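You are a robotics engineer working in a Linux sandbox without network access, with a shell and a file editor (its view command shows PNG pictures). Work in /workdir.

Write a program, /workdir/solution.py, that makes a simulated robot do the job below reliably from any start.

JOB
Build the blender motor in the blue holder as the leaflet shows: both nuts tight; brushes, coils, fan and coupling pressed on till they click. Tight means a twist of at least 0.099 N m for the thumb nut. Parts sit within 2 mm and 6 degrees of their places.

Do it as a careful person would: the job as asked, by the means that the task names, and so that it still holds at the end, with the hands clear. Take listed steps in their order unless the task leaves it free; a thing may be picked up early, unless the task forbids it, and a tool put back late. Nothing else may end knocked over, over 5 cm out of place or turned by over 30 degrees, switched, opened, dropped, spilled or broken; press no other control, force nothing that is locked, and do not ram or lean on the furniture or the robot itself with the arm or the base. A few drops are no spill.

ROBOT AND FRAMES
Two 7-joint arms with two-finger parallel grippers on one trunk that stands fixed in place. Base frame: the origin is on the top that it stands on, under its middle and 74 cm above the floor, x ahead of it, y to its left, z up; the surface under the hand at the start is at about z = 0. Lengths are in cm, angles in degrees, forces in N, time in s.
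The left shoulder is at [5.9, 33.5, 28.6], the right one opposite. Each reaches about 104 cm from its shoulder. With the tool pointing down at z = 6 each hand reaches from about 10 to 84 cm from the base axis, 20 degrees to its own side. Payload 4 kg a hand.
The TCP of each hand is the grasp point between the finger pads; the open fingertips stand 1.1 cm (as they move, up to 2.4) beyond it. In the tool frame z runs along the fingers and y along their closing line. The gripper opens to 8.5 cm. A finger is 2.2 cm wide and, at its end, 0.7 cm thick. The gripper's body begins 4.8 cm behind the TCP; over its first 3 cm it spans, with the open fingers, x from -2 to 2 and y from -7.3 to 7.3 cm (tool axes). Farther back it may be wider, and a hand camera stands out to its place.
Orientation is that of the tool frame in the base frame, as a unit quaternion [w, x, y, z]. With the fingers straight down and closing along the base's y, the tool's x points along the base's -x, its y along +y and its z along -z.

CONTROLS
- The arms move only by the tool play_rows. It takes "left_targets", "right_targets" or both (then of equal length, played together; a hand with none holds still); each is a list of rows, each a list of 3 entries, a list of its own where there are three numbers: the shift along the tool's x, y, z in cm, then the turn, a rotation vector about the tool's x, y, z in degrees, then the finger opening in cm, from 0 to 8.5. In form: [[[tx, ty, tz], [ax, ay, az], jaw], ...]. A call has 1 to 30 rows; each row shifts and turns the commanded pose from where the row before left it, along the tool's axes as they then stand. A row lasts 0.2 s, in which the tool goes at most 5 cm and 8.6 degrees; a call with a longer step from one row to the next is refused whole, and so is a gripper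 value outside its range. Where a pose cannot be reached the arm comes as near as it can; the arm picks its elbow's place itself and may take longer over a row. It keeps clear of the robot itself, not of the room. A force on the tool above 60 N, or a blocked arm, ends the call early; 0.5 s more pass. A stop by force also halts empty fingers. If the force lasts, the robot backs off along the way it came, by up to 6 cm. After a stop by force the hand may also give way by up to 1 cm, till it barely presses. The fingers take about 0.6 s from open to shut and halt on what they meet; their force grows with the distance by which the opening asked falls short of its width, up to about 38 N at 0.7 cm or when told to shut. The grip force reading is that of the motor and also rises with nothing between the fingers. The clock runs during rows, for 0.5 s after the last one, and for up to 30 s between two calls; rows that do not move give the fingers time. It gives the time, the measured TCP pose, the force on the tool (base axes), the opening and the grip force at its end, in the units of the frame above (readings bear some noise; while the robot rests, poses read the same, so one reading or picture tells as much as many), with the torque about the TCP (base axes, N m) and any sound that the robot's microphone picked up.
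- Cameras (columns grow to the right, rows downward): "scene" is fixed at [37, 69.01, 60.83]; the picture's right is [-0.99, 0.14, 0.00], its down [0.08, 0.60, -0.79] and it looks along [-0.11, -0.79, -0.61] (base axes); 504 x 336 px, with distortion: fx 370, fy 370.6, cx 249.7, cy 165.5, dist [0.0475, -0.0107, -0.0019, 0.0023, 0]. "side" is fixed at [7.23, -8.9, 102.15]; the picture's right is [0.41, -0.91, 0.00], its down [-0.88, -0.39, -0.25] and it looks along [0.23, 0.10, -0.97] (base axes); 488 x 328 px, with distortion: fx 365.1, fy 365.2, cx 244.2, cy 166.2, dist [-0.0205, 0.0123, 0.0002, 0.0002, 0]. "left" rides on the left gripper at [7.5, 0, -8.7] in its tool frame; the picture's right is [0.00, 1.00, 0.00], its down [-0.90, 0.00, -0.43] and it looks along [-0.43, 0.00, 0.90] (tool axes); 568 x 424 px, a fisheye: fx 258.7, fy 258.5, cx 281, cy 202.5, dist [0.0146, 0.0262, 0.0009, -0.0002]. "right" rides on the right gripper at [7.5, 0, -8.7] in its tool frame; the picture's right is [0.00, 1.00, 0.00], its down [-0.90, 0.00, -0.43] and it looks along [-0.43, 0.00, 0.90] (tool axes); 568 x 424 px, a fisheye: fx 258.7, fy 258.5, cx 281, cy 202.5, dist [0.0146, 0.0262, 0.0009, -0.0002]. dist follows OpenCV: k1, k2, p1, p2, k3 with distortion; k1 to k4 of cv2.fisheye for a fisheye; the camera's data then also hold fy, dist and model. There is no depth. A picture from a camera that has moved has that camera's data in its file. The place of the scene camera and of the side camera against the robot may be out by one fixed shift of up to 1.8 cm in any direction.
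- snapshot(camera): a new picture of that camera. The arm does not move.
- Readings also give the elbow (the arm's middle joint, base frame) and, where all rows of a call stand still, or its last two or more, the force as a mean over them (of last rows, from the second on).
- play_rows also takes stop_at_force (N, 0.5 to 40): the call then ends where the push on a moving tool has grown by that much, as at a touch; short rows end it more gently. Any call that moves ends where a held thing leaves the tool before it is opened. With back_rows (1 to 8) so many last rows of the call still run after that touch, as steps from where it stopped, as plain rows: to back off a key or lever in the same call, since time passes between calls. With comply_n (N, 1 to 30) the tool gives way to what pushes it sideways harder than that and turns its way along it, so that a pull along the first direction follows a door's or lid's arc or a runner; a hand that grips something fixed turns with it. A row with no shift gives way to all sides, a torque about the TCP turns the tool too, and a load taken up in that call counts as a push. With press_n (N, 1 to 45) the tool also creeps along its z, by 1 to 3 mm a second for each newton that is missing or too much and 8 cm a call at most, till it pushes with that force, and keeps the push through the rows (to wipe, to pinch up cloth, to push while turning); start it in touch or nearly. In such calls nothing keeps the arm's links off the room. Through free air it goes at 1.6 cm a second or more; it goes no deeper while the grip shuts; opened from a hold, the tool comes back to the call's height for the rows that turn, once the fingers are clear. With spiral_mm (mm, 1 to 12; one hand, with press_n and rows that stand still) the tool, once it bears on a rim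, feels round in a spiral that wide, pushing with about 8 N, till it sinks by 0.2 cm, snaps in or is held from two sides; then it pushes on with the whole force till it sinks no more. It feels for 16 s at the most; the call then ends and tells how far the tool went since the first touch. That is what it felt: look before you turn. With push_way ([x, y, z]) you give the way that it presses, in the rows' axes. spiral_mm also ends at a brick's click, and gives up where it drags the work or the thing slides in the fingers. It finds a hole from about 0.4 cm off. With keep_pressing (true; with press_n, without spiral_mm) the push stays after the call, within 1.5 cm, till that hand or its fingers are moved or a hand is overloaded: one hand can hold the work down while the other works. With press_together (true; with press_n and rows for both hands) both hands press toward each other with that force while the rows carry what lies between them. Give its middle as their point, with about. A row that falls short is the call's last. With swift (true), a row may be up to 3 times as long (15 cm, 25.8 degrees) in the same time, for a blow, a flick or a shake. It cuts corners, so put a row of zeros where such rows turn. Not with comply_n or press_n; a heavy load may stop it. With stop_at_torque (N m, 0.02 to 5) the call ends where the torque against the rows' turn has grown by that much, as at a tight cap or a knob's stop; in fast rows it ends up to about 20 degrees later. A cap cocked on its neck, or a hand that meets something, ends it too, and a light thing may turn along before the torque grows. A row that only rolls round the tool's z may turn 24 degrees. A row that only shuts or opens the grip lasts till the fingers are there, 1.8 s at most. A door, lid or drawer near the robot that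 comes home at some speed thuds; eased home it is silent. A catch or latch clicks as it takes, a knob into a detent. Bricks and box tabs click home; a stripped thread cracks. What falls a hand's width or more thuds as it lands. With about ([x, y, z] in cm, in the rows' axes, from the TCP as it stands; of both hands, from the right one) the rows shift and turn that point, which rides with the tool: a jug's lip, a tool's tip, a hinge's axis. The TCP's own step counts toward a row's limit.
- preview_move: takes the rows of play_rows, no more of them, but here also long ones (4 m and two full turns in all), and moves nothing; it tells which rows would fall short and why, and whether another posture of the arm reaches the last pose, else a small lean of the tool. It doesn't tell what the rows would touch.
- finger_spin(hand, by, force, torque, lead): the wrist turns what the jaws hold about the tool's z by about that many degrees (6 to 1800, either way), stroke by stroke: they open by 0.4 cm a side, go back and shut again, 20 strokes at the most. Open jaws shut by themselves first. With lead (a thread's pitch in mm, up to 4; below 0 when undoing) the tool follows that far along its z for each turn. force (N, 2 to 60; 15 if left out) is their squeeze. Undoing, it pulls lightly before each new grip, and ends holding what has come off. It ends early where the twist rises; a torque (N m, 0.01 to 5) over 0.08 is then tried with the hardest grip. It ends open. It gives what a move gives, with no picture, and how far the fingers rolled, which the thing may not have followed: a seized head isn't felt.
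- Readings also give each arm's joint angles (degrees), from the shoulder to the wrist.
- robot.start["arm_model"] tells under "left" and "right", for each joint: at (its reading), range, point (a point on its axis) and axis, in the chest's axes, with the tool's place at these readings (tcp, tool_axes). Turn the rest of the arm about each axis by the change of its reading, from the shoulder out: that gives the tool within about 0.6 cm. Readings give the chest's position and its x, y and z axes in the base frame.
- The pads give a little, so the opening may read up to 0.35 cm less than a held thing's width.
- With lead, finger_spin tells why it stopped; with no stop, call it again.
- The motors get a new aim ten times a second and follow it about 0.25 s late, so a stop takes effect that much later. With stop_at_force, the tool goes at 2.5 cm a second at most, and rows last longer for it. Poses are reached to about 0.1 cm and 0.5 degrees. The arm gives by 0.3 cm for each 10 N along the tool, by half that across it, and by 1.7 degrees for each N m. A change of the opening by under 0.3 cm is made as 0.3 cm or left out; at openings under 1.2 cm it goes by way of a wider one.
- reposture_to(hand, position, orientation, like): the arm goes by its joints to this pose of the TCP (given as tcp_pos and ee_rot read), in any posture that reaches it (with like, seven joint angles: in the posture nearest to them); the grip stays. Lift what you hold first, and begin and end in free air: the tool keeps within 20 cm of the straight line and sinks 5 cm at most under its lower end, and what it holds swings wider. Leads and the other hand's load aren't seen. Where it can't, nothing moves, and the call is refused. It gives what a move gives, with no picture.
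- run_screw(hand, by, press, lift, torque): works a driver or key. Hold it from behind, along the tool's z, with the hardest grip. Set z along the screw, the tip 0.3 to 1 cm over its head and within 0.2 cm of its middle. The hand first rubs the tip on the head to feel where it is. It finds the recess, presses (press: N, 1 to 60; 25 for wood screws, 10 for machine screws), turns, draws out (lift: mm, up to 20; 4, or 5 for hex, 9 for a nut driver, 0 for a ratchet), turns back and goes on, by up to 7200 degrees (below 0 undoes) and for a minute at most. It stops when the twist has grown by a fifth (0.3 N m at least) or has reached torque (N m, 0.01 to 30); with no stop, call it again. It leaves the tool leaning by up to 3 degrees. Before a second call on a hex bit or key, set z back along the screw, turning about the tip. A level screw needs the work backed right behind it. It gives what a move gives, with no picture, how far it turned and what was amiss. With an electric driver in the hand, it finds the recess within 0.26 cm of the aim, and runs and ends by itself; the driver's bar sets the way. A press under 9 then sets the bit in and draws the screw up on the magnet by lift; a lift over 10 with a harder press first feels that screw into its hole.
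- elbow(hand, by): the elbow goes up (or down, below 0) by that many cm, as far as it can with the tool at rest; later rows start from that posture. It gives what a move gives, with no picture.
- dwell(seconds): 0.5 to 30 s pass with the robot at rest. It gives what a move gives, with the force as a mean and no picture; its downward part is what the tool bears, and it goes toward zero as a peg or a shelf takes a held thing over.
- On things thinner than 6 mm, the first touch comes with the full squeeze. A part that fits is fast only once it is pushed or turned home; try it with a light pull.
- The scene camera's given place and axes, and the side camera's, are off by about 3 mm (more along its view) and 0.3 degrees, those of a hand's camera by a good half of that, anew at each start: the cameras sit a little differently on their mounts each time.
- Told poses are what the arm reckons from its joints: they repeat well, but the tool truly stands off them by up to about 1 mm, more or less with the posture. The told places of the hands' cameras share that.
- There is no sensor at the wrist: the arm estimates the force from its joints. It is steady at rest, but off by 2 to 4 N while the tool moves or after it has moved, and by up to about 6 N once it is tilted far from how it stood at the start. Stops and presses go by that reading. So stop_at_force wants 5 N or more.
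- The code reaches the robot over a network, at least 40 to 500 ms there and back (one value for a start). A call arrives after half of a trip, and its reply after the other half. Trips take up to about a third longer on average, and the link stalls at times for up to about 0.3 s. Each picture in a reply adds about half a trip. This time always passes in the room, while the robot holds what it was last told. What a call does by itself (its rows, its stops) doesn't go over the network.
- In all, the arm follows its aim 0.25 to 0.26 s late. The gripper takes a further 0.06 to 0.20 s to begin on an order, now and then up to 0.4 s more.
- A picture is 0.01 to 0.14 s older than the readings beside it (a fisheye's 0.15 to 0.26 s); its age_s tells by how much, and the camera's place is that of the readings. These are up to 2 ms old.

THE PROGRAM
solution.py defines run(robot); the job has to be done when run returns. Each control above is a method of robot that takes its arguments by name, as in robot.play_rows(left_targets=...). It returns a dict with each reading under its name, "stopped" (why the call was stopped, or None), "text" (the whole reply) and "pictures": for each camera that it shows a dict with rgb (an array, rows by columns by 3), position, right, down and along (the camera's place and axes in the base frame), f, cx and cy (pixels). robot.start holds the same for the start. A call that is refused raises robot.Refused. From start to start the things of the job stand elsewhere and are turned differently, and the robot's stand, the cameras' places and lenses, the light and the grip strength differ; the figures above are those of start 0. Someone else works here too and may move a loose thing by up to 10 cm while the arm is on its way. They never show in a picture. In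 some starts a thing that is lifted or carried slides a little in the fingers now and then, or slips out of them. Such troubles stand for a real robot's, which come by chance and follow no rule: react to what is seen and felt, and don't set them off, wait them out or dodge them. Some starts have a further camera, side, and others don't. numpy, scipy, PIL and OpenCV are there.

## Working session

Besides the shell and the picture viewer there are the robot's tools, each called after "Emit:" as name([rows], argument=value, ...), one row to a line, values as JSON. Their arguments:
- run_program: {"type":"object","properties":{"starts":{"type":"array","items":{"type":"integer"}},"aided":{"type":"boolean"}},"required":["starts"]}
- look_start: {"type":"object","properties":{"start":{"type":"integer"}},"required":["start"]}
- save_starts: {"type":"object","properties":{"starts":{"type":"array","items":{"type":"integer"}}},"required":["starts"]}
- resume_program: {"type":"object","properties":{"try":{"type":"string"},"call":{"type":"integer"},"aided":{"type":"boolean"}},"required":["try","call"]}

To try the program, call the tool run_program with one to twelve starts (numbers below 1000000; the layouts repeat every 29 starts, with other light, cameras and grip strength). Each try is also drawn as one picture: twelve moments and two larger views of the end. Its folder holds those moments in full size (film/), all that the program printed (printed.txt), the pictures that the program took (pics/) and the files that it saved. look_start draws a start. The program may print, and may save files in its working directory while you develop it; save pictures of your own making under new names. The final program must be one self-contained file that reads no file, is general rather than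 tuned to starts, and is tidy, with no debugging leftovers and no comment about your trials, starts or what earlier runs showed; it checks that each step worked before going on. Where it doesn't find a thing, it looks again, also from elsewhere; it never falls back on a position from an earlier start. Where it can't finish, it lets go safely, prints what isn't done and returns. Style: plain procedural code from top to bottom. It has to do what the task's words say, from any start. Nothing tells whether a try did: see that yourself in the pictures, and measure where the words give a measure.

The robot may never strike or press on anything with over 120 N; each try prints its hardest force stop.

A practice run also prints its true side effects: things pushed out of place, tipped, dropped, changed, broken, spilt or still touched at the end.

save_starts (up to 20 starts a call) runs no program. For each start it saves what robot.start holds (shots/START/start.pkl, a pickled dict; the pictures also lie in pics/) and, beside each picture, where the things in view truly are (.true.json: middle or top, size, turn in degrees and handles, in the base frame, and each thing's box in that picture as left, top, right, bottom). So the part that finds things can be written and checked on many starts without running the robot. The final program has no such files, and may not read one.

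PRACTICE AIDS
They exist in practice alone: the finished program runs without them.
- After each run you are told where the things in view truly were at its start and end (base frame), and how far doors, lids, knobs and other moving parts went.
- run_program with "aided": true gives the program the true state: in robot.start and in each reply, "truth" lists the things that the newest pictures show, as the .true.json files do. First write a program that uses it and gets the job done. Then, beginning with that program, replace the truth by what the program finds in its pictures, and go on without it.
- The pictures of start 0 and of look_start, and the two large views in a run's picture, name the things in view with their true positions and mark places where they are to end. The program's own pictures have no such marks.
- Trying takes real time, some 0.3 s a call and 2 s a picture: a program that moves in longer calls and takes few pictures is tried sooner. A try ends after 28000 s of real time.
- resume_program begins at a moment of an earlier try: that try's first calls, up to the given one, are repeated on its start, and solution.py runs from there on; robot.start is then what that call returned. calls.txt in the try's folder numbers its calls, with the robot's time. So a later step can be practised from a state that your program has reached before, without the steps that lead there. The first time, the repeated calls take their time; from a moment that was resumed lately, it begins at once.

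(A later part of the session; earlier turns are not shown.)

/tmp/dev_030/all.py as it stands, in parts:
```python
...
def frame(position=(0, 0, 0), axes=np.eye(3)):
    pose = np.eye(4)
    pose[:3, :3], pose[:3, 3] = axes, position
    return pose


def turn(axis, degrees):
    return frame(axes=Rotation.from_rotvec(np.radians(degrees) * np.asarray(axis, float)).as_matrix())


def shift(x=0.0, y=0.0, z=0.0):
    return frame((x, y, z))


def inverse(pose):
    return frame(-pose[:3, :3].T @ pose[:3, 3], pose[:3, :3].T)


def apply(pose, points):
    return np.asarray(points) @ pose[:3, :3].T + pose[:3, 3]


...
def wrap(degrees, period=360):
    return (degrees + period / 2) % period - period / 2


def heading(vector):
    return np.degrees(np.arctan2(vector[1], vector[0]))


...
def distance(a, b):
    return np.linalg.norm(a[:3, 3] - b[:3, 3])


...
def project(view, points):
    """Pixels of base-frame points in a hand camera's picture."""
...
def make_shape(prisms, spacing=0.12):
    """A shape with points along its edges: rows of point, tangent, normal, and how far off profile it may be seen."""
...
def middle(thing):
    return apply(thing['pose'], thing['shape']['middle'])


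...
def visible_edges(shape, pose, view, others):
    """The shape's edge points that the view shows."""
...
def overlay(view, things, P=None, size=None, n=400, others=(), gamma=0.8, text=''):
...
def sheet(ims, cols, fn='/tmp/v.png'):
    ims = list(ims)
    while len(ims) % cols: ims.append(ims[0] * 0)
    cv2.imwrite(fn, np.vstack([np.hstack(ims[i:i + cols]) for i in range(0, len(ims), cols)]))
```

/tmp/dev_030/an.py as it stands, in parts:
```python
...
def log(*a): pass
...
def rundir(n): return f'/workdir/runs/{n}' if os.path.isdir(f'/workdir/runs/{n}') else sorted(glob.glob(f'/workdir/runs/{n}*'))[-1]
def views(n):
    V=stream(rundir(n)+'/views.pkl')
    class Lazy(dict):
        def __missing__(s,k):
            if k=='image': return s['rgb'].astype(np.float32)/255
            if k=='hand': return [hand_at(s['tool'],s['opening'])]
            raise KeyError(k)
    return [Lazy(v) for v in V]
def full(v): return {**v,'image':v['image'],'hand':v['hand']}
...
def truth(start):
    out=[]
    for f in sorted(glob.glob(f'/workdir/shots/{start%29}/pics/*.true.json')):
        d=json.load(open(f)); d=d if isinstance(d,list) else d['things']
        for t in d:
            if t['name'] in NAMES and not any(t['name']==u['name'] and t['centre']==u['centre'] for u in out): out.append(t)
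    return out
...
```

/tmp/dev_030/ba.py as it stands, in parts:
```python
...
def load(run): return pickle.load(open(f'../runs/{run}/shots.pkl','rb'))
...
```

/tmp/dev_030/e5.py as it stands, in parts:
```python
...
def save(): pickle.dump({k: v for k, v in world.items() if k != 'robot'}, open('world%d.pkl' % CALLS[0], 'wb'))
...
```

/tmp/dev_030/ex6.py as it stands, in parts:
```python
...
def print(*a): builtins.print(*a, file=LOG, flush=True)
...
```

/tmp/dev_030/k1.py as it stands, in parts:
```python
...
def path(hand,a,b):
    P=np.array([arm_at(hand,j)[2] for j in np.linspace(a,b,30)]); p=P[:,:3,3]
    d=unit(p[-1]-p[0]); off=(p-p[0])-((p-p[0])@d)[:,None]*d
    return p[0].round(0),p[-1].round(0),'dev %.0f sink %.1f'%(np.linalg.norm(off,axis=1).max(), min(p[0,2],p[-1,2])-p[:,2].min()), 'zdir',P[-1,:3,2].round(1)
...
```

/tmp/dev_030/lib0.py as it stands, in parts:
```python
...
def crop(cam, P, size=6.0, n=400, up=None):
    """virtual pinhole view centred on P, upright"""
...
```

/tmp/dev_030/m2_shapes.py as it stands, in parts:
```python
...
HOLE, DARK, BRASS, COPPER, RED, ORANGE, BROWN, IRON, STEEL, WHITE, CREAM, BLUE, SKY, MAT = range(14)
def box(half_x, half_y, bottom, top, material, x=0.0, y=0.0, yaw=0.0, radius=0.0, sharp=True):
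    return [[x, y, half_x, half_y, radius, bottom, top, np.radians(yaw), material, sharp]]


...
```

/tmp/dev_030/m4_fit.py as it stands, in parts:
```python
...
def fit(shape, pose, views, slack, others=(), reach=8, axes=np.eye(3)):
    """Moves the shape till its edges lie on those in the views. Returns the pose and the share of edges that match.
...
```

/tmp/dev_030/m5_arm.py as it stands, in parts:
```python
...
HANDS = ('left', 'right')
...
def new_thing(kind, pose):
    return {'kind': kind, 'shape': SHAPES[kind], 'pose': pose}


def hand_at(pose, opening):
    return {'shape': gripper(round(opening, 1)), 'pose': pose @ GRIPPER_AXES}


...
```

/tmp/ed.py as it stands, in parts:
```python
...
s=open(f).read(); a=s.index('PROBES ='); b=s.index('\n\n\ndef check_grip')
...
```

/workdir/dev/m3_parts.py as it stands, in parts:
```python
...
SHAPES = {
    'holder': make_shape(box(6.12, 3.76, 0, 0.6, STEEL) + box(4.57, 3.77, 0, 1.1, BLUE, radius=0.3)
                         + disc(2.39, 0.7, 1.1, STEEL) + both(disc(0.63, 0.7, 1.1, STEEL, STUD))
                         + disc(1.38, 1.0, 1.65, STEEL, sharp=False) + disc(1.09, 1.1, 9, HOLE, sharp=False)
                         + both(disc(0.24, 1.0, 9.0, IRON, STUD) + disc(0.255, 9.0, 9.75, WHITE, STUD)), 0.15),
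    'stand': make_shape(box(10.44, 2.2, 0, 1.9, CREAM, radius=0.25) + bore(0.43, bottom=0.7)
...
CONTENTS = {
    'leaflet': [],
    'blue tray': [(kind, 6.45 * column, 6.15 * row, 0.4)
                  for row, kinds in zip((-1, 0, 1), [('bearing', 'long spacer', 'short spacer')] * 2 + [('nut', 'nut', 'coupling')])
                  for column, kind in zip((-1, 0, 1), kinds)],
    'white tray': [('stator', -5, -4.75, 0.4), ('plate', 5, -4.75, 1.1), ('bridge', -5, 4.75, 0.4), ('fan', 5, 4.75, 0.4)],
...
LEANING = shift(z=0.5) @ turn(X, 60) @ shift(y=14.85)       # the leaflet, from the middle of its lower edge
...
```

```bash
cd /workdir/dev; for s in 116 121 127; do echo == $s; grep -n -E "TROUBLE|forget|^plan brush|^plan coil|^inspect" ../runs/031_start$s/log.txt | sed 's/array(//g; s/  */ /g' | cut -c1-150; done
```

```text
== 116
97:inspect [ 9. 23.5 0.6] ('brush', [ 8.8 , 23.43, 0.6 ]), [-1., -0., -0.]), [0.62, 0.75, 1.05]))
134:inspect [ 35.1 -23. 1.9] ('brush', [ 35.12, -23.34, 1.74]), [-1., -0., 0.]), [0.5, 0.7, 0.9]))
164:inspect [15.6 13. 0.6] ('coil', [15.94, 12.75, 0.61]), [1., 0., 0.]), [0.7 , 0.63, 0.93]))
189:inspect [10.2 1.6 0.6] ('coil', [10.26, 1.47, 0.61]), [ 1., 0., -0.]), [0.62, 0.58, 0.88]))
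676:plan brush ('left', [13.69, 1. , 38. , -0.45, 0.56, 0.9 ]), 'to', [42., -2., 0.]), [0., 0., 1.]))
732:plan brush ('left', [1.51, 0. , 0. , 0. , 0.75, 0.9 ]), 'to', [23., -0., 7.]), [-0., -0., 1.]))
784:plan brush ('left', [ 13.37, 1. , -38. , 0.45, 0.56, 0.9 ]), 'to', [21., 22., 0.]), [0., 0., 1.]))
803:forget brush [ 8.8 23.47 0.6 ]
804:TROUBLE the fingers did not get hold of the brush
836:inspect [ 8.8 23.47 0.6 ] ('brush', [ 8.77, 23.37, 0.6 ]), [-1., -0., 0.]), [0.61, 0.62, 0.92]))
837:plan brush ('left', [ 13.37, 1. , -38. , 0.45, 0.56, 0.9 ]), 'to', [21., 22., 0.]), [0., 0., 1.]))
892:plan brush ('right', [1.55, 0. , 0. , 0. , 0.75, 0.9 ]), 'to', [27., 0., 7.]), [-0., -0., 1.]))
1486:plan coil None
1487:plan coil ('right', [ 1.57, 0. , 90. , 0.2 , 0.94, 0.9 ]), 'to', [ 47., -37., 1.]), [1., 0., 0.]))
1538:plan coil None
1539:plan coil ('right', [ 0.37, 0. , 90. , 0. , 1. , 0.9 ]), 'to', [41., -3., 1.]), [1., 0., 0.]))
1583:plan coil ('left', [12.1 , 0. , 60. , -0.2 , 0.53, 0.9 ]), 'to', [42., -2., -0.]), [0., 0., 1.]))
1635:plan coil ('right', [ 1.77, 0. , 0. , -0.45, 0.82, 0.9 ]), 'to', [23., 0., 8.]), [-0., -0., 1.]))
1704:plan coil ('right', [11.93, 0. , 60. , -0.2 , 0.53, 0.9 ]), 'to', [ 60., -29., -0.]), [0., 0., 1.]))
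1750:plan coil ('right', [1.58, 0. , 0. , 0.45, 0.82, 0.9 ]), 'to', [27., -0., 9.]), [-0., -0., 1.]))
1889:forget coupling [ 36.15 -36.66 1.31]
1890:TROUBLE the coupling is not where it was
1920:inspect [ 36.15 -36.66 1.31] None
1960:inspect [ 38.1 -29. 1.2] ('coupling', [ 38.07, -28.98, 1.32]), [ 0., -0., 1.]), [0.82, 0.73, 1.03]))
== 121
100:inspect [ 21.6 -17.3 0.6] ('coil', [ 21.52, -17.42, 0.61]), [ 1., -0., -0.]), [0.67, 0.68, 0.98]))
132:inspect [70.5 0.7 1.2] ('brush', [70.43, 1.08, 1. ]), [-1., 0., -0.]), [0.69, 0.75, 1.05]))
165:inspect [20.4 -1.4 0.6] ('coil', [20.39, -1.31, 1.01]), [ 1., -0., 0.]), [0.6 , 0.73, 1.03]))
190:inspect [66.9 9.4 0.6] ('brush', [66.84, 9.34, 1.19]), [-0., -0., -1.]), [0.59, 0.71, 1.01]))
346:forget long spacer [22.74 4.62 1.4 ]
347:TROUBLE the long spacer is not where it was
372:inspect [22.74 4.62 1.4 ] None
413:inspect [26.7 0.1 1.9] ('long spacer', [26.77, 0.26, 1.4 ]), [-0., 0., 1.]), [0.12, 0.64, 0.7 ]))
752:plan brush None
753:plan brush ('left', [ 3. , 2. , -90. , -0.45, 0.99, 0.9 ]), 'to', [63., 32., 1.]), [-1., 0., 0.]))
799:plan brush ('left', [ 12.89, 1. , -38. , 0.45, 0.56, 0.9 ]), 'to', [51., 19., 0.]), [0., 0., 1.]))
844:plan brush ('left', [1.09, 0. , 0. , 0. , 0.75, 0.9 ]), 'to', [50., 7., 7.]), [-0., -0., 1.]))
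890:plan brush None
891:plan brush None
892:plan brush None
893:plan brush ('left', [ 2.05, 0. , -180. , 0. , 0.75, 0.9 ]), 'to', [60., 34., 2.]), [ 0., 0., -1.]))
910:forget brush [66.81 9.35 1.19]
911:TROUBLE the fingers did not get hold of the brush
934:inspect [66.81 9.35 1.19] ('brush', [66.87, 9.34, 1.19]), [-0., -0., -1.]), [0.62, 0.69, 0.99]))
935:plan brush None
936:plan brush None
937:plan brush None
938:plan brush ('left', [ 2.59, 0. , -180. , 0.2 , 0.71, 0.9 ]), 'to', [60., 34., 2.]), [ 0., 0., -1.]))
977:plan brush None
978:plan brush None
979:plan brush ('left', [ 10.72, 1. , -120. , 0.75, 0.6 , 0.9 ]), 'to', [70., 25., 1.]), [-0.9, 0. , -0.4]))
1022:forget brush [69. 25. 0.88]
1044:inspect [69. 25. 0.88] ('brush', [69.38, 25.01, 0.6 ]), [-1., -0., 0.]), [0.69, 0.77, 1.07]))
1045:plan brush ('right', [ 13.11, 1. , -38. , 0.45, 0.56, 0.9 ]), 'to', [54., 19., 0.]), [0., 0., 1.]))
1092:forget brush [50.03 6.93 7.48]
1123:inspect [50.03 6.93 7.48] ('brush', [50.01, 6.98, 7.48]), [-0., -0., 1.]), [9. , 0.57, 0.77]))
1124:plan brush ('left', [1.12, 0. , 0. , 0. , 0.75, 0.9 ]), 'to', [50., 3., 7.]), [-0., -0., 1.]))
1744:plan coil ('left', [12.17, 0. , 60. , -0.2 , 0.53, 0.9 ]), 'to', [42., 19., -0.]), [0., 0., 1.]))
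1788:plan coil ('right', [1.37, 0. , 0. , 0.45, 0.82, 0.9 ]), 'to', [50., 7., 8.]), [ 0., -0., 1.]))
1837:plan coil ('right', [12.18, 0. , 52. , -0.2 , 0.5 , 0.9 ]), 'to', [39., -2., -0.]), [0., 0., 1.]))
1880:plan coil ('right', [ 1.32, 0. , 0. , -0.45, 0.82, 0.9 ]), 'to', [50., 3., 9.]), [ 0., -0., 1.]))
== 127
102:inspect [69.9 7.9 0.6] ('brush', [69.85, 7.44, 0.6 ]), [-1., -0., -0.]), [0.67, 0.64, 0.94]))
135:inspect [27.9 25. 0.6] ('brush', [28.08, 25.1 , 0.6 ]), [-1., 0., -0.]), [0.57, 0.67, 0.95]))
165:inspect [52.2 1.6 0.6] ('coil', [52.4 , 1.55, 0.61]), [ 1., 0., -0.]), [0.68, 0.59, 0.89]))
194:inspect [26.4 4.9 1.2] ('coil', [26.1 , 5.1 , 1.41]), [ 0.85, 0. , -0.53]), [0.71, 0.65, 0.87]))
675:plan brush ('left', [13.69, 1. , 60. , 0. , 0.43, 0.9 ]), 'to', [ 48., -17., 0.]), [0., 0., 1.]))
716:plan brush ('right', [1.17, 0. , 0. , 0. , 0.75, 0.9 ]), 'to', [50., -7., 7.]), [-0., -0., 1.]))
776:plan brush ('right', [14.53, 1. , 60. , 0. , 0.43, 0.9 ]), 'to', [21., 25., 0.]), [0., 0., 1.]))
820:plan brush ('right', [1.27, 0. , 0. , 0. , 0.75, 0.9 ]), 'to', [50., -3., 7.]), [ 0., -0., 1.]))
1407:plan coil None
1408:plan coil ('left', [ 1.17, 1. , 90. , 0. , 0.99, 0.9 ]), 'to', [66., 11., 1.]), [1., 0., 0.]))
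1458:plan coil ('right', [12.06, 0. , 60. , -0.2 , 0.53, 0.9 ]), 'to', [ 48., -17., -0.]), [0., 0., 1.]))
1507:plan coil ('right', [ 1.27, 0. , 0. , -0.45, 0.82, 0.9 ]), 'to', [50., -7., 8.]), [-0., -0., 1.]))
1570:plan coil None
1571:plan coil ('left', [ 4.28, 0. , 90. , 0.2 , 0.86, 0.9 ]), 'to', [ 44., -16., 1.]), [1., 0., 0.]))
1619:plan coil ('right', [11.99, 0. , 60. , -0.2 , 0.53, 0.9 ]), 'to', [ 45., -17., -0.]), [0., 0., 1.]))
1667:plan coil ('right', [1.28, 0. , 0. , 0.45, 0.82, 0.9 ]), 'to', [50., -3., 9.]), [-0., -0., 1.]))
```

```bash
cd /workdir/dev; f() { sed -n "$2p" ../runs/$1/log.txt | grep -v '\. view' | grep -v 'present?\|   ?' | sed 's/array(//g; s/  */ /g; s/\[ /[/g; s/ \]/]/g' | cut -c1-${3:-230}; }; f 031_start116 793,804; echo; f 031_start121 900,911;  echo; f 031_start121 1085,1093; grep -v '\. view' ../runs/031_start121/log.txt | sed -n '1,3p' | cut -c1-100;  sed -n 1083,1093p ../runs/031_start121/log.txt | grep present; grep -h -A3 "^fit plate" ../runs/0[23]*/log.txt | grep -E "play . 2 .* w 5\.[5-9]" | awk '{print $(NF-1)}' | tr '\n' ' '
```

```text
 . 508 t849 play l 2 [11.81 19.09 5.07] F [4. -1. 3.] w 2.59 0.1 
 . 509 t851 play l 3 [15.13 21.37 5.06] F [3. -1. 1.] w 2.59 0.0 
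 . 511 t852 play l 3 [11.8 19. 5.08] F [5. -3. 0.] w 2.59 0.0 
fit brush [94, 95] [8.34 24.12 0.6] moved [-0. 0.04 0.] [-0.24 0. 0.] q 0.69
 . 513 t853 play l 2 [11.16 20.09 4.15] F [3. -1. 0.] w 2.59 0.0 
 . 514 t856 play l 3 {'stop_at_force': 8} [9.8 22.01 2.34] F [5. -3. 1.] w 2.59 0.0 stopped in row 3 (left hand): the force on the tool changed by as much as was asked; the commanded pose now lies on the row's line, as far along a
 . 515 t856 play l 2 [9.81 21.99 2.34] F [5. -3. 1.] w 2.59 0.0 
 . 516 t858 play l 6 [12.47 18.07 6.05] F [4. -1. -0.] w 2.59 0.0 
forget brush [8.8 23.47 0.6]
TROUBLE the fingers did not get hold of the brush

 . 567 t947 play l 3 [67.87 5.49 7.34] F [-1. 1. 2.] w 1.99 0.1 
 . 569 t949 play l 3 [66.79 9.36 7.5] F [-1. 1. 2.] w 1.99 0.2 
fit brush [114, 115] [66.81 9.35 1.98] moved [-0.03 0.01 -0.] [0. 0. 0.93] q 0.598
 . 571 t950 play l 2 [66.79 9.33 5.93] F [-3. 2. 2.] w 1.99 0.1 
 . 572 t952 play l 3 {'stop_at_force': 8} [66.79 9.35 4.] F [-1. 2. 4.] w 1.99 0.1 stopped in row 2 (left hand): the force on the tool changed by as much as was asked; the commanded pose now lies on the row's line, as far along as
 . 573 t953 play l 2 [66.8 9.35 4.01] F [-1. 2. 3.] w 1.99 0.0 
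 . 574 t954 play l 5 [66.81 9.33 10.03] F [-1. 0. -0.] w 1.99 0.1 
forget brush [66.81 9.35 1.19]
TROUBLE the fingers did not get hold of the brush

 . 687 t1115 play r 4 [56.19 15.34 5.97] F [2. 1. 1.] w 2.47 0.1 
 . 688 t1116 play r 3 [59.59 17.39 6.03] F [1. 0. 0.] w 2.47 0.1 
 . 690 t1118 play r 3 [56.13 15.35 5.95] F [2. -1. 1.] w 2.47 0.0 
fit brush [141, 142] [53.92 19.11 0.] moved [-0.08 0.11 0.] [0. 0. -0.93] q 0.604
forget brush [50.03 6.93 7.48]
truth carbon brush off [0.08 -0.01 0.01] tilt 0 yaw -60.0 z [0.0, 1.6]
   . 1 t2 play l 5  [47.48 26.45 41.98] F [-2. -0. -0.] w 8.52 0.0   
   . 2 t3 play r 4  [ 42.41 -17.65  42.  ] F [ 1.  1. -0.] w 8.52 0.0   
   . 3 t4 play l 2  [47.49 26.45 41.99] F [-2. -0. -0.] w 8.52 0.1   
   present? brush [50.03  6.93  7.48] 1 0.192
5.68 5.69 5.69 5.69 5.69 5.68 5.68 5.68 5.68 far: 72 60 60 70 70 5.68 5.68 5.68 5.68 5.7 5.68 5.69 5.68 5.69 
```

```bash
cd /workdir/dev; cat an.py; cat p1.py; ls ../runs/031_start142 | head -20; grep -E "^fixture" ../runs/0[23]*/log.txt | grep "white tray" | cut -c1-170
```

```text
import os,sys
_d='/workdir/dev/'
exec(''.join(open(f).read() for f in sorted(__import__('glob').glob(_d+'m[0-9]*_*.py')))+open(_d+'dbg.py').read())
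def log(*a): pass
def stream(fn):
    out=[]
    with open(fn,'rb') as f:
        while True:
            try: out.append(pickle.load(f))
            except EOFError: return out
def rundir(n): return f'/workdir/runs/{n}' if os.path.isdir(f'/workdir/runs/{n}') else sorted(glob.glob(f'/workdir/runs/{n}*'))[-1]
def views(n):
    V=stream(rundir(n)+'/views.pkl')
    class Lazy(dict):
        def __missing__(s,k):
            if k=='image': return s['rgb'].astype(np.float32)/255
            if k=='hand': return [hand_at(s['tool'],s['opening'])]
            raise KeyError(k)
    return [Lazy(v) for v in V]
def full(v): return {**v,'image':v['image'],'hand':v['hand']}
def fits(n): return stream(rundir(n)+'/fits.pkl')
def survey(n):
    V=[full(v) for v in views(n)]; T,M=pickle.load(open(rundir(n)+'/truth.pkl','rb'))
    for v in V: v['pose']=v['tool']@M[v['side']]
    return V
NAMES={'wound stator':'stator','wound rotor':'rotor','brush plate':'plate','bridge bracket':'bridge','shaft bearing':'bearing','long spacer':'long spacer','short spacer':'short spacer','thumb nut':'nut','carbon brush':'brush','choke coil':'coil'}
def truth(start):
    out=[]
    for f in sorted(glob.glob(f'/workdir/shots/{start%29}/pics/*.true.json')):
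        d=json.load(open(f)); d=d if isinstance(d,list) else d['things']
        for t in d:
            if t['name'] in NAMES and not any(t['name']==u['name'] and t['centre']==u['centre'] for u in out): out.append(t)
    return out
def true_things(start):
    T=truth(start); tp=lambda t: shift(t['centre'][0],t['centre'][1],t['foot_top_z'][0])@turn(Z,t['yaw'])
    out=[new_thing(NAMES[t['name']],tp(t)) for t in T if NAMES[t['name']] not in('brush','coil')]
    g=lambda k:[t['pose'] for t in out if t['kind']==k]
    WT=g('stator')[0]@shift(5,4.75,-0.4); L=g('long spacer'); BT=max(L,key=lambda p:p[:3,3]@L[0][:3,1])@shift(z=-0.4)
    return out+[new_thing('white tray',WT),new_thing('blue tray',BT),new_thing('stand',g('rotor')[0]@shift(z=-0.7)),new_thing('fan',WT@shift(5,4.75,0.4)),new_thing('coupling',BT@shift(6.45,6.15,0.4))]
MN='HOLE DARK BRASS COPPER RED ORANGE BROWN IRON STEEL WHITE CREAM BLUE SKY MAT'.split()

def inspections(n):
    V=views(n); out=[]
    for kinds,spot,ids,things in stream(rundir(n)+'/inspect.pkl'):
        vs=[full(V[i]) for i in ids]; T=[new_thing(k,p) for k,p in things]
        for v in vs: v['unblocked']=unblocked(v,[t for t in T if t['kind']=='leaflet'])
        out.append((kinds,spot,vs,T))
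    return out
exec(open('c7.py').read().replace("__main__","x"))
import time
def log(*a): pass
world['held']=dict.fromkeys(HANDS)
for n in RUNS:
    if len(sys.argv)>1 and n.split('start')[1] not in sys.argv[1].split(','): continue
    kinds,spot,vs,things=inspections(n)[-1]
    world['things']=things; things=[t for t in things if t['kind'] not in('brush','coil')]+[new_thing(k,at_rest(k,p)) for m,_,u,k,p in pickle.load(open('/tmp/rec.pkl','rb')) if m==n]
    world['things']=things; world['holder']=[t for t in things if t['kind']=='holder'][0]
    for p in things:
        if p['kind'] in('brush','coil'):
            t0=time.time(); print(n[9:],p['kind'],middle(p).round(0)[:2],end=': '); old=p['pose']
            for k in range(5):
                plan=plan_regrip(p)
                if not plan: print('NONE',end=' '); break
                print(plan['hand'][0],'%.0f g%d t%d o%.1f c%.2f p%.1f'%plan['dbg'],end=' > '); p['pose']=plan['goal']
                if p['pose'][2,2]>0.9: break
            p['pose']=old; print(' %.0fs'%(time.time()-t0))
calls.txt
film
film.png
inspect.pkl
log.txt
pics
printed.txt
solution.py
views.pkl
world1004.pkl
world1020.pkl
world10400.pkl
world10856.pkl
world1172.pkl
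world1205.pkl
world1239.pkl
world1253.pkl
world1271.pkl
world1289.pkl
world1307.pkl
../runs/023_start0/log.txt:fixture white tray 2.032 [35.2 23.8] -88.0 -> [35.47 23.58 -0.21] -88.056 q 0.505
../runs/023_start5/log.txt:fixture white tray 2.016 [78.4  5.2] -164.0 -> [78.1   5.35  0.03] -165.176 q 0.595
../runs/024_start59/log.txt:fixture white tray 1.79 [79.   8.8] 164.0 -> [78.35  9.07 -0.08] 162.131 q 0.542
../runs/024_start60/log.txt:fixture white tray 1.959 [76.  -2.6] 180.0 -> [76.29 -2.3   0.08] 179.907 q 0.573
../runs/024_start61/log.txt:fixture white tray 2.026 [ 22.  -15.8] 12.0 -> [ 22.6  -15.95  -0.03] 11.639 q 0.506
../runs/024_start62/log.txt:fixture white tray 2.002 [31. 28.] -116.0 -> [30.42 27.97 -0.11] -118.451 q 0.527
../runs/024_start64/log.txt:fixture white tray 1.91 [81.4 15.4] 160.0 -> [81.51 15.75  0.02] 161.802 q 0.559
../runs/024_start65/log.txt:fixture white tray 2.069 [71.2  2.8] 180.0 -> [71.5   3.28  0.02] 179.873 q 0.566
../runs/024_start66/log.txt:fixture white tray 2.015 [75.4 14.2] 176.0 -> [75.27 14.13  0.04] 174.414 q 0.479
../runs/024_start67/log.txt:fixture white tray 1.956 [77.2 -5. ] -176.0 -> [77.29 -5.06 -0.01] -176.267 q 0.49
../runs/024_start68/log.txt:fixture white tray 1.939 [31.  23.8] -92.0 -> [30.86 23.62 -0.11] -91.44 q 0.558
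../runs/024_start69/log.txt:fixture white tray 2.033 [23.8 -3.8] 0.0 -> [24.13 -4.06  0.04] -0.767 q 0.466
../runs/024_start70/log.txt:fixture white tray 1.899 [25.  17.2] -88.0 -> [25.07 17.61 -0.  ] -87.257 q 0.493
../runs/024_start71/log.txt:fixture white tray 1.982 [79.6  4. ] 180.0 -> [79.34  4.35 -0.03] -178.397 q 0.51
../runs/025_start1/log.txt:fixture white tray 1.782 [78.6  8.8] 164.0 -> [78.96  8.86 -0.03] 162.182 q 0.521
../runs/025_start11/log.txt:fixture white tray 2.018 [24.  -3.8] 0.0 -> [24.02 -4.18 -0.02] -0.61 q 0.425
../runs/027_start0/log.txt:fixture white tray 2.027 [35.4 23.8] -88.0 -> [35.45 23.49 -0.1 ] -87.927 q 0.477
../runs/027_start1/log.txt:fixture white tray 1.721 [78.6  8.2] 160.0 -> [78.96  8.87 -0.  ] 162.177 q 0.483
../runs/027_start11/log.txt:fixture white tray 2.024 [24.  -3.8] 0.0 -> [24.   -4.27 -0.  ] -0.538 q 0.448
../runs/027_start13/log.txt:fixture white tray 2.016 [79.2  4. ] 180.0 -> [79.23  4.58  0.05] -178.544 q 0.482
../runs/027_start2/log.txt:fixture white tray 1.974 [76.2 -2. ] 180.0 -> [76.17 -2.37  0.01] 179.978 q 0.583
../runs/027_start3/log.txt:fixture white tray 2.0 [ 22.2 -15.8] 12.0 -> [ 22.79 -15.89   0.02] 11.407 q 0.47
../runs/027_start5/log.txt:fixture white tray 1.991 [78.   5.2] -164.0 -> [78.09  5.4   0.  ] -165.064 q 0.586
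../runs/027_start7/log.txt:fixture white tray 2.084 [71.4  2.8] 180.0 -> [71.48  3.14 -0.05] 179.963 q 0.532
../runs/029_start1/log.txt:fixture white tray 1.801 [78.6  8.8] 164.0 -> [78.97  8.85 -0.  ] 162.103 q 0.457
../runs/029_start13/log.txt:fixture white tray 2.035 [79.2  4. ] 180.0 -> [79.26  4.58  0.  ] -178.481 q 0.481
../runs/029_start2/log.txt:fixture white tray 1.98 [76.2 -3.2] 180.0 -> [76.25 -2.47 -0.  ] 179.783 q 0.566
../runs/029_start7/log.txt:fixture white tray 2.079 [71.4  2.8] 180.0 -> [71.51  3.1  -0.  ] -179.873 q 0.514
../runs/030_start1/log.txt:fixture white tray 1.753 [79.2  8.8] 164.0 -> [79.    8.84 -0.  ] 162.146 q 0.531
../runs/030_start13/log.txt:fixture white tray 2.03 [79.2  4. ] 180.0 -> [79.19  4.6   0.  ] -178.272 q 0.494
../runs/030_start2/log.txt:fixture white tray 1.969 [76.2 -3.2] 180.0 -> [76.19 -2.39  0.  ] 179.998 q 0.556
../runs/030_start7/log.txt:fixture white tray 2.09 [71.4  2.8] 180.0 -> [71.54  3.11 -0.  ] 179.817 q 0.52
../runs/031_start116/log.txt:fixture white tray 2.069 [35.4 23.8] -88.0 -> [35.5  23.65 -0.  ] -88.136 q 0.544
../runs/031_start119/log.txt:fixture white tray 2.048 [ 22.2 -15.8] 12.0 -> [ 22.53 -15.77  -0.  ] 12.176 q 0.493
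../runs/031_start121/log.txt:fixture white tray 1.648 [78.   5.2] -164.0 -> [78.06  5.3   0.  ] -165.009 q 0.514
../runs/031_start127/log.txt:fixture white tray 2.088 [24.  -3.8] 0.0 -> [24.08 -4.06 -0.  ] -0.333 q 0.474
../runs/031_start128/log.txt:fixture white tray 2.03 [25.2 17.8] -88.0 -> [25.1  17.83 -0.  ] -87.545 q 0.514
../runs/031_start142/log.txt:fixture white tray 1.995 [30. 22.] -92.0 -> [29.32 21.63 -0.  ] -93.776 q 0.468
```

```bash
cd /workdir/dev; cat dbg.py; cat > f1.py <<'EOF'
exec(open('an.py').read())
V=[full(v) for v in views('031_start142')[:8]]
import glob
W=pickle.load(open(sorted(glob.glob(rundir('031_start142')+'/world847.pkl'))[0],'rb'))[0]
for v in V: v['pose']=v['tool']@W['mount'][v['side']]
for t in W['things']: print(t['kind'], t['pose'][:3,3].round(2), round(heading(t['pose'][:3,0]),1))
for t in truth(142): print(t['name'], t['centre'], t['yaw'], t['foot_top_z'])
from PIL import Image
ims=[]
for i in (0,1):
    v=V[i]; im=cv2.resize(v['rgb'],None,fx=3,fy=3,interpolation=cv2.INTER_CUBIC)
    pose=shift(29.32,21.63,0)@turn(Z,-93.776)
    e=visible_edges(SHAPES['white tray'],pose,v,[])
    for p in project(v,apply(pose,e[:,:3])): cv2.circle(im,tuple(np.rint(p*3+1).astype(int)),1,(255,0,0),-1)
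    c=project(v,np.array([30,22,0.]))*3
    x,y=int(max(c[0]-330,0)),int(max(c[1]-330,0)); crop=np.zeros((660,660,3),np.uint8); s=im[y:y+660,x:x+660]; crop[:s.shape[0],:s.shape[1]]=s; ims.append(crop)
Image.fromarray(np.hstack(ims)).save('/tmp/v.png')
EOF
python3 f1.py
```

```text
import pickle, numpy as np, cv2, sys, json, glob
np.set_printoptions(precision=3, suppress=True, linewidth=170)
def mkview(pic, fix=None):
    return {'image': pic['rgb'].astype(np.float32)/255, 'pose': camera_pose(pic) if fix is None else camera_pose(pic) @ fix, 'focal': np.array([pic['f'], pic['fy']]), 'centre': np.array([pic['cx'], pic['cy']]), 'dist': pic['dist'], 'hand': []}
def overlay(view, things, P=None, size=None, n=400, others=(), gamma=0.8, text=''):
    if P is None: P = middle(things[0])
    if size is None: size = 2.5 * things[0]['shape']['reach']
    c = view['pose'][:3, 3]; d = unit(P - c)
    r = unit(np.cross(view['pose'][:3, 1], d)); dn = np.cross(d, r)
    if dn[2] > 0.05: r, dn = -r, -dn
    g = (np.arange(n) - (n - 1) / 2) / n * size
    im = sample(view['image'], project(view, P + g[None, :, None] * r + g[:, None, None] * dn))
    im = (np.clip(im, 0, 1)[:, :, ::-1] ** gamma * 255).astype(np.uint8).copy()
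    D = np.linalg.norm(P - c)
    for t in things:
        e = visible_edges(t['shape'], t['pose'], view, list(others) + [u for u in things if u is not t])
        q = apply(t['pose'], e[:, :3]) - c; q = q * (D / (q @ d))[:, None]
        for a, b in zip(q @ r, q @ dn):
            cv2.circle(im, (int(round((a / size * n + (n - 1) / 2) * 16)), int(round((b / size * n + (n - 1) / 2) * 16))), 14, (255, 0, 255), -1, cv2.LINE_AA, 4)
    cv2.putText(im, text, (3, 14), 0, 0.45, (0, 255, 255), 1, cv2.LINE_AA)
    return im
def sheet(ims, cols, fn='/tmp/v.png'):
    ims = list(ims)
    while len(ims) % cols: ims.append(ims[0] * 0)
    cv2.imwrite(fn, np.vstack([np.hstack(ims[i:i + cols]) for i in range(0, len(ims), cols)]))
trunk [0. 0. 0.] 0.0
leaflet [53.27 -9.36 13.36] -88.2
backdrop [45.85 -9.59  0.  ] -90.0
blue tray [ 30.14 -31.72  -0.  ] -88.4
bearing [ 23.9  -25.15   0.4 ] -88.5
long spacer [ 24.04 -31.72   0.4 ] -88.5
short spacer [ 24.31 -38.16   0.4 ] -88.5
bearing [ 30.05 -25.02   0.4 ] -88.5
long spacer [ 30.2 -31.6   0.4] -88.5
short spacer [ 30.48 -38.     0.4 ] -88.5
nut [ 36.23 -25.07   0.4 ] -88.5
nut [ 36.41 -31.59   0.4 ] -88.5
coupling [ 36.63 -37.9    0.4 ] -88.5
white tray [29.1  21.62 -0.  ] -93.8
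stand [36.74 -4.39 -0.  ] -92.0
rotor [36.71 -4.39  0.7 ] -92.0
holder [20.05 -5.01 -0.  ] -90.1
fan [34.5  16.79  0.4 ] 26.2
stator [25.66 27.37  0.4 ] -93.9
plate [25.14 17.4   0.4 ] -3.5
brush [4.37 8.64 0.6 ] -157.3
coil [ 33.12 -31.28   1.01] 152.7
coil [  6.04 -13.64   0.61] 63.7
wound stator [25.7, 27.3, 2.5] -94.0 [0.4, 4.6]
wound rotor [36.6, -4.6, 6.7] -92.0 [0.7, 12.7]
brush plate [25.0, 17.4, 1.3] -94.0 [1.1, 1.5]
bridge bracket [35.2, 26.7, 1.6] -94.0 [0.4, 2.7]
shaft bearing [23.8, -25.5, 0.8] -88.0 [0.4, 1.2]
long spacer [24.0, -32.0, 1.4] -88.0 [0.4, 2.4]
short spacer [24.2, -38.5, 0.9] -88.0 [0.4, 1.4]
shaft bearing [30.0, -25.3, 0.8] -88.0 [0.4, 1.2]
long spacer [30.2, -31.8, 1.4] -88.0 [0.4, 2.4]
short spacer [30.4, -38.3, 0.9] -88.0 [0.4, 1.4]
thumb nut [36.2, -25.1, 1.1] -88.0 [0.4, 1.8]
carbon brush [4.9, 8.0, 0.6] 131.0 [0.0, 1.2]
choke coil [34.1, -31.7, 1.0] -113.0 [0.2, 1.7]
thumb nut [36.4, -31.6, 1.1] -88.0 [0.4, 1.8]
carbon brush [24.8, 19.3, 2.1] 121.0 [1.5, 2.7]
choke coil [5.8, -14.8, 0.6] 81.0 [0.0, 1.2]
```

View /tmp/v.png

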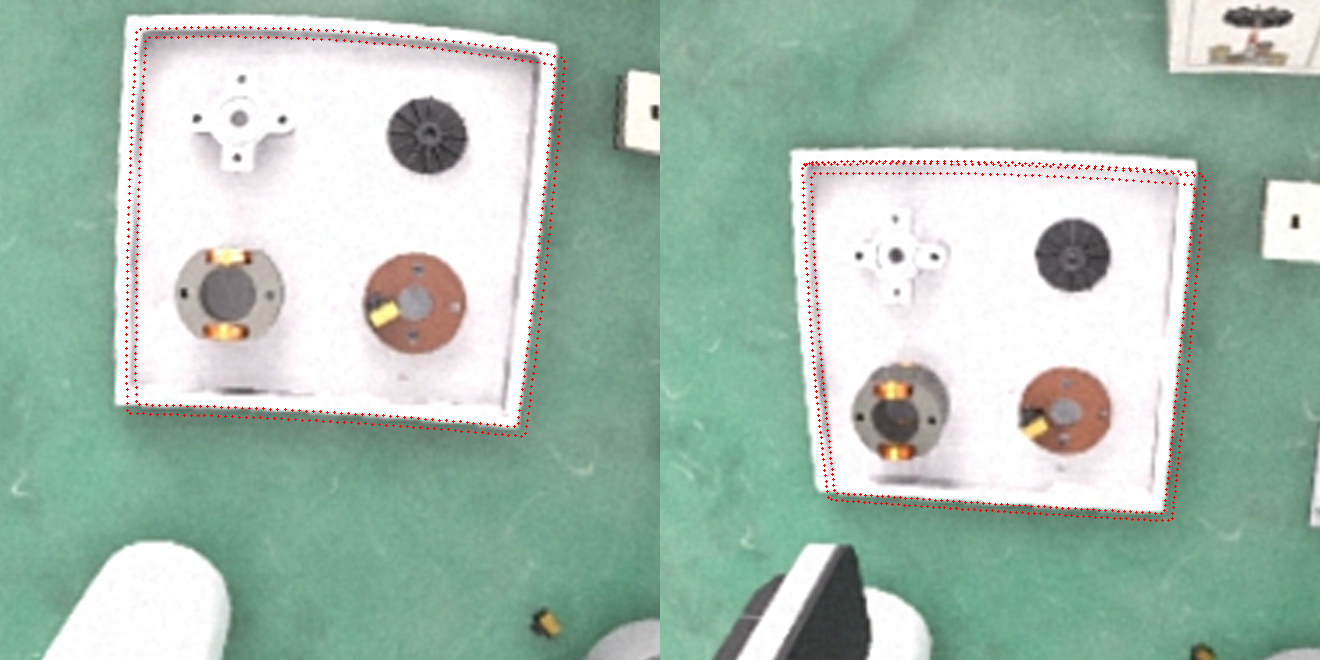

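```bash
cd /workdir/dev; cat > f2.py <<'EOF'
exec(open('an.py').read())
import re
def survey8(n):
    out=[]
    with open(rundir(n)+'/views.pkl','rb') as f:
        for i in range(8): out.append(pickle.load(f))
    L=open(rundir(n)+'/log.txt').read()
    cal={h:np.median([np.array(m.split(),float) for m in re.findall(r'calibrate %s \[([^\]]*)\]'%h,L)],0) for h in HANDS}
    for v in out:
        v['image']=v['rgb'].astype(np.float32)/255; v['hand']=[hand_at(v['tool'],v['opening'])]
        v['pose']=v['tool']@frame(cal[v['side']])@inverse(v['tool'])@v['pose']
    fx={}
    for k,a,y,b,y2 in re.findall(r'^fixture ([a-z ]*) [\d.]+ \[([^\]]*)\] (\S+) -> \[([^\]]*)\] (\S+)',L,re.M):
        fx.setdefault(k,(shift(*np.array(a.split(),float))@turn(Z,float(y)), shift(*np.array(b.split(),float)[:2])@turn(Z,float(y2))))
    return out,fx
def true_fx(start):
    T=truth(start); g=lambda n:[t for t in T if t['name']==n]
    out={}
    try:
        s,p=g('wound stator')[0],g('brush plate')[0]; R=turn(Z,s['yaw'])
        out['white tray']=shift(*((np.add(s['centre'],p['centre'])/2)[:2]))@R@shift(0,4.75,0)
    except IndexError: pass
    L=g('long spacer')
    if len(L)==2:
        R=turn(Z,L[0]['yaw']); c=np.add(L[0]['centre'],L[1]['centre'])/2
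        out['blue tray']=shift(*c[:2])@R@shift(0,3.075,0)
    return out
RUNS8=[d.split('/')[-1] for d in sorted(glob.glob('/workdir/runs/0[23]*')) if d.split('/')[-1][:3]>='023' and os.path.exists(d+'/views.pkl') and 'fixture holder' in open(d+'/log.txt').read()]
if __name__=='__main__':
    S2={k:make_shape(box(11.45, 10.88, 0, 1.7, WHITE) + box(10.92, 10.35, 0.4, 9, HOLE, sharp=False),0.4) for k in ('white tray','blue tray')}
    for n in RUNS8:
        V,fx=survey8(n); T=true_fx(int(n.split('start')[1])); row=n.ljust(13)
        leaf=new_thing('leaflet',fx['leaflet'][1]@LEANING)
        for k in ('white tray','blue tray'):
            if k not in T: row+=' '*60; continue
            err=lambda p:'%4.2f %4.1f'%(np.linalg.norm((p-T[k])[:2,3]),abs(wrap(heading(p[:3,0])-heading(T[k][:3,0]))))
            p2,q2=fit(S2[k],fx[k][0],V,[0.4,0.4,0,0,0,2],[leaf])
            row+=' | %s coarse %s old %s outer %s q%.2f'%(k[0],err(fx[k][0]),err(fx[k][1]),err(p2),q2)
        print(row)
EOF
python3 f2.py
```

```text
023_start0    | w coarse 0.50  0.0 old 0.18  0.1 outer 0.21  0.0 q0.43 | b coarse 0.00  0.0 old 0.13  0.4 outer 0.13  0.3 q0.54
023_start5    | w coarse 0.37  1.0 old 0.34  0.2 outer 0.36  0.2 q0.72 | b coarse 0.13  2.0 old 0.26  0.0 outer 0.26  0.0 q0.58
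024_start59   | w coarse 0.43  2.0 old 0.77  0.1 outer 0.45  0.1 q0.54 | b coarse 0.32  1.0 old 0.11  0.6 outer 0.10  0.6 q0.68
024_start60   | w coarse 0.14  0.0 old 0.44  0.1 outer 0.39  0.1 q0.59 | b coarse 0.12  1.0 old 0.11  0.5 outer 0.11  0.5 q0.59
024_start61   | w coarse 0.53  0.0 old 0.31  0.4 outer 0.33  0.2 q0.58 | b coarse 0.03  2.0 old 0.04  0.4 outer 0.04  0.4 q0.55
024_start62   | w coarse 0.35  2.0 old 0.56  0.5 outer 0.51  0.4 q0.54 | b coarse 0.26  2.0 old 0.07  0.0 outer 0.09  0.0 q0.67
024_start64   | w coarse 0.57  2.0 old 0.92  0.2 outer 0.94  0.3 q0.61 | b coarse 0.50  1.0 old 0.17  0.1 outer 0.17  0.0 q0.55
024_start65   | w coarse 0.21  0.0 old 0.54  0.1 outer 0.56  0.1 q0.59 | b coarse 0.30  0.0 old 0.16  0.0 outer 0.14  0.0 q0.57
024_start66   | w coarse 0.71  2.0 old 0.59  0.4 outer 0.60  0.5 q0.56 | b coarse 0.09  0.0 old 0.17  0.0 outer 0.18  0.0 q0.58
024_start67   | w coarse 0.49  0.0 old 0.43  0.3 outer 0.43  0.2 q0.51 | b coarse 0.11  1.0 old 0.16  0.3 outer 0.08  0.3 q0.49
024_start68   | w coarse 0.28  1.0 old 0.17  0.4 outer 0.19  0.4 q0.61 | b coarse 0.31  1.0 old 0.03  0.3 outer 0.06  0.3 q0.64
024_start69   | w coarse 0.35  1.0 old 0.08  0.2 outer 0.09  0.3 q0.52 | b coarse 0.46  0.0 old 0.14  0.1 outer 0.12  0.2 q0.53
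024_start70   | w coarse 0.58  0.0 old 0.28  0.7 outer 0.26  0.7 q0.58 | b coarse 0.44  1.0 old 0.17  0.5 outer 0.36  0.5 q0.53
024_start71   | w coarse 0.44  1.0 old 0.25  0.6 outer 0.28  0.5 q0.53 | b coarse 0.10  0.0 old 0.16  0.2 outer 0.23  0.2 q0.55
025_start1    | w coarse 0.41  2.0 old 0.46  0.2 outer 0.33  0.0 q0.60 | b coarse 0.28  1.0 old 0.14  0.6 outer 0.16  0.6 q0.57
025_start11   | w coarse 0.22  1.0 old 0.19  0.4 outer 0.24  0.5 q0.44 | b coarse 0.27  0.0 old 0.12  0.0 outer 0.12  0.0 q0.48
027_start0    | w coarse 0.34  0.0 old 0.21  0.1 outer 0.22  0.1 q0.45 | b coarse 0.20  0.0 old 0.19  0.3 outer 0.18  0.3 q0.52
027_start1    | w coarse 0.30  2.0 old 0.47  0.2 outer 0.21  0.0 q0.59 | b coarse 0.28  1.0 old 0.16  0.6 outer 0.19  0.6 q0.57
027_start11   | w coarse 0.22  1.0 old 0.28  0.5 outer 0.32  0.6 q0.48 | b coarse 0.27  0.0 old 0.08  0.3 outer 0.10  0.1 q0.52
027_start13   | w coarse 0.15  1.0 old 0.43  0.5 outer 0.44  0.7 q0.47 | b coarse 0.10  0.0 old 0.21  0.1 outer 0.21  0.2 q0.43
027_start2    | w coarse 0.71  0.0 old 0.34  0.0 outer 0.33  0.0 q0.62 | b coarse 0.21  1.0 old 0.10  0.3 outer 0.12  0.3 q0.65
027_start3    | w coarse 0.34  0.0 old 0.36  0.6 outer 0.24  0.3 q0.48 | b coarse 0.19  2.0 old 0.21  0.1 outer 0.10  0.1 q0.55
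027_start5    | w coarse 0.20  1.0 old 0.39  0.1 outer 0.39  0.1 q0.69 | b coarse 0.07  2.0 old 0.19  0.1 outer 0.21  0.0 q0.58
027_start7    | w coarse 0.05  0.0 old 0.40  0.0 outer 0.44  0.1 q0.59 | b coarse 0.10  0.0 old 0.09  0.1 outer 0.12  0.0 q0.61
029_start1    | w coarse 0.41  2.0 old 0.46  0.1 outer 0.24  0.0 q0.55 | b coarse 0.28  1.0 old 0.17  0.6 outer 0.18  0.6 q0.56
029_start13   | w coarse 0.15  1.0 old 0.44  0.5 outer 0.46  0.5 q0.47 | b coarse 0.10  0.0 old 0.30  0.3 outer 0.27  0.2 q0.44
029_start2    | w coarse 0.51  0.0 old 0.27  0.2 outer 0.22  0.1 q0.59 | b coarse 0.21  1.0 old 0.12  0.3 outer 0.13  0.3 q0.62
029_start7    | w coarse 0.05  0.0 old 0.37  0.1 outer 0.36  0.1 q0.61 | b coarse 0.10  0.0 old 0.13  0.1 outer 0.19  0.1 q0.55
030_start1    | w coarse 0.56  2.0 old 0.46  0.1 outer 0.48  0.2 q0.55 | b coarse 0.28  1.0 old 0.16  0.6 outer 0.15  0.6 q0.58
030_start13   | w coarse 0.15  1.0 old 0.45  0.7 outer 0.50  0.5 q0.49 | b coarse 0.10  0.0 old 0.36  0.2 outer 0.26  0.2 q0.44
030_start2    | w coarse 0.51  0.0 old 0.32  0.0 outer 0.30  0.0 q0.60 | b coarse 0.21  1.0 old 0.10  0.3 outer 0.09  0.3 q0.62
030_start7    | w coarse 0.05  0.0 old 0.39  0.2 outer 0.41  0.5 q0.57 | b coarse 0.10  0.0 old 0.15  0.1 outer 0.18  0.1 q0.60
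031_start116  | w coarse 0.34  0.0 old 0.17  0.1 outer 0.19  0.1 q0.59 | b coarse 0.20  0.0 old 0.15  0.3 outer 0.34  0.2 q0.55
031_start119  | w coarse 0.34  0.0 old 0.12  0.2 outer 0.08  0.5 q0.56 | b coarse 0.41  2.0 old 0.15  0.4 outer 0.25  0.7 q0.53
031_start121  | w coarse 0.20  1.0 old 0.29  0.0 outer 0.29  0.0 q0.65 | b coarse 0.07  2.0 old 0.12  0.0 outer 0.15  0.0 q0.56
031_start127  | w coarse 0.22  1.0 old 0.06  0.7 outer 0.09  0.6 q0.55 | b coarse 0.61  0.0 old 0.13  0.0 outer 0.17  0.1 q0.52
031_start128  | w coarse 0.20  0.0 old 0.30  0.5 outer 0.29  0.5 q0.60 | b coarse 0.31  1.0 old 0.29  0.3 outer 0.29  0.2 q0.49
031_start142  | w coarse 0.09  2.0 old 0.86  0.2 outer 0.21  0.1 q0.54 | b coarse 0.43  0.0 old 0.33  0.5 outer 0.34  0.5 q0.65
```

```bash
cd /workdir/dev; cat > f3.py <<'EOF'
exec(open('f2.py').read().replace("__main__","x"))
ims=[]
for n in ('024_start64','024_start65','024_start62'):
    V,fx=survey8(n); T=true_fx(int(n.split('start')[1]))
    t=new_thing('white tray',T['white tray']); parts=[new_thing(k,t['pose']@shift(*p)) for k,*p in CONTENTS['white tray']]
    vs=sorted(V,key=lambda v:np.linalg.norm(project(v,middle(t))-v['centre'])/300+distance(v['pose'],t['pose'])/40)[:2]
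    print((fx['white tray'][1]-t['pose'])[:3,3])
    for v in vs: ims.append(overlay(v,[t]+parts,size=32,n=500,text=n))
sheet(ims[0::2]+ims[1::2],3)
EOF
python3 f3.py
```

```text
[0.428 0.818 0.   ]
[0.1  0.53 0.  ]
[-0.474  0.3    0.   ]
```

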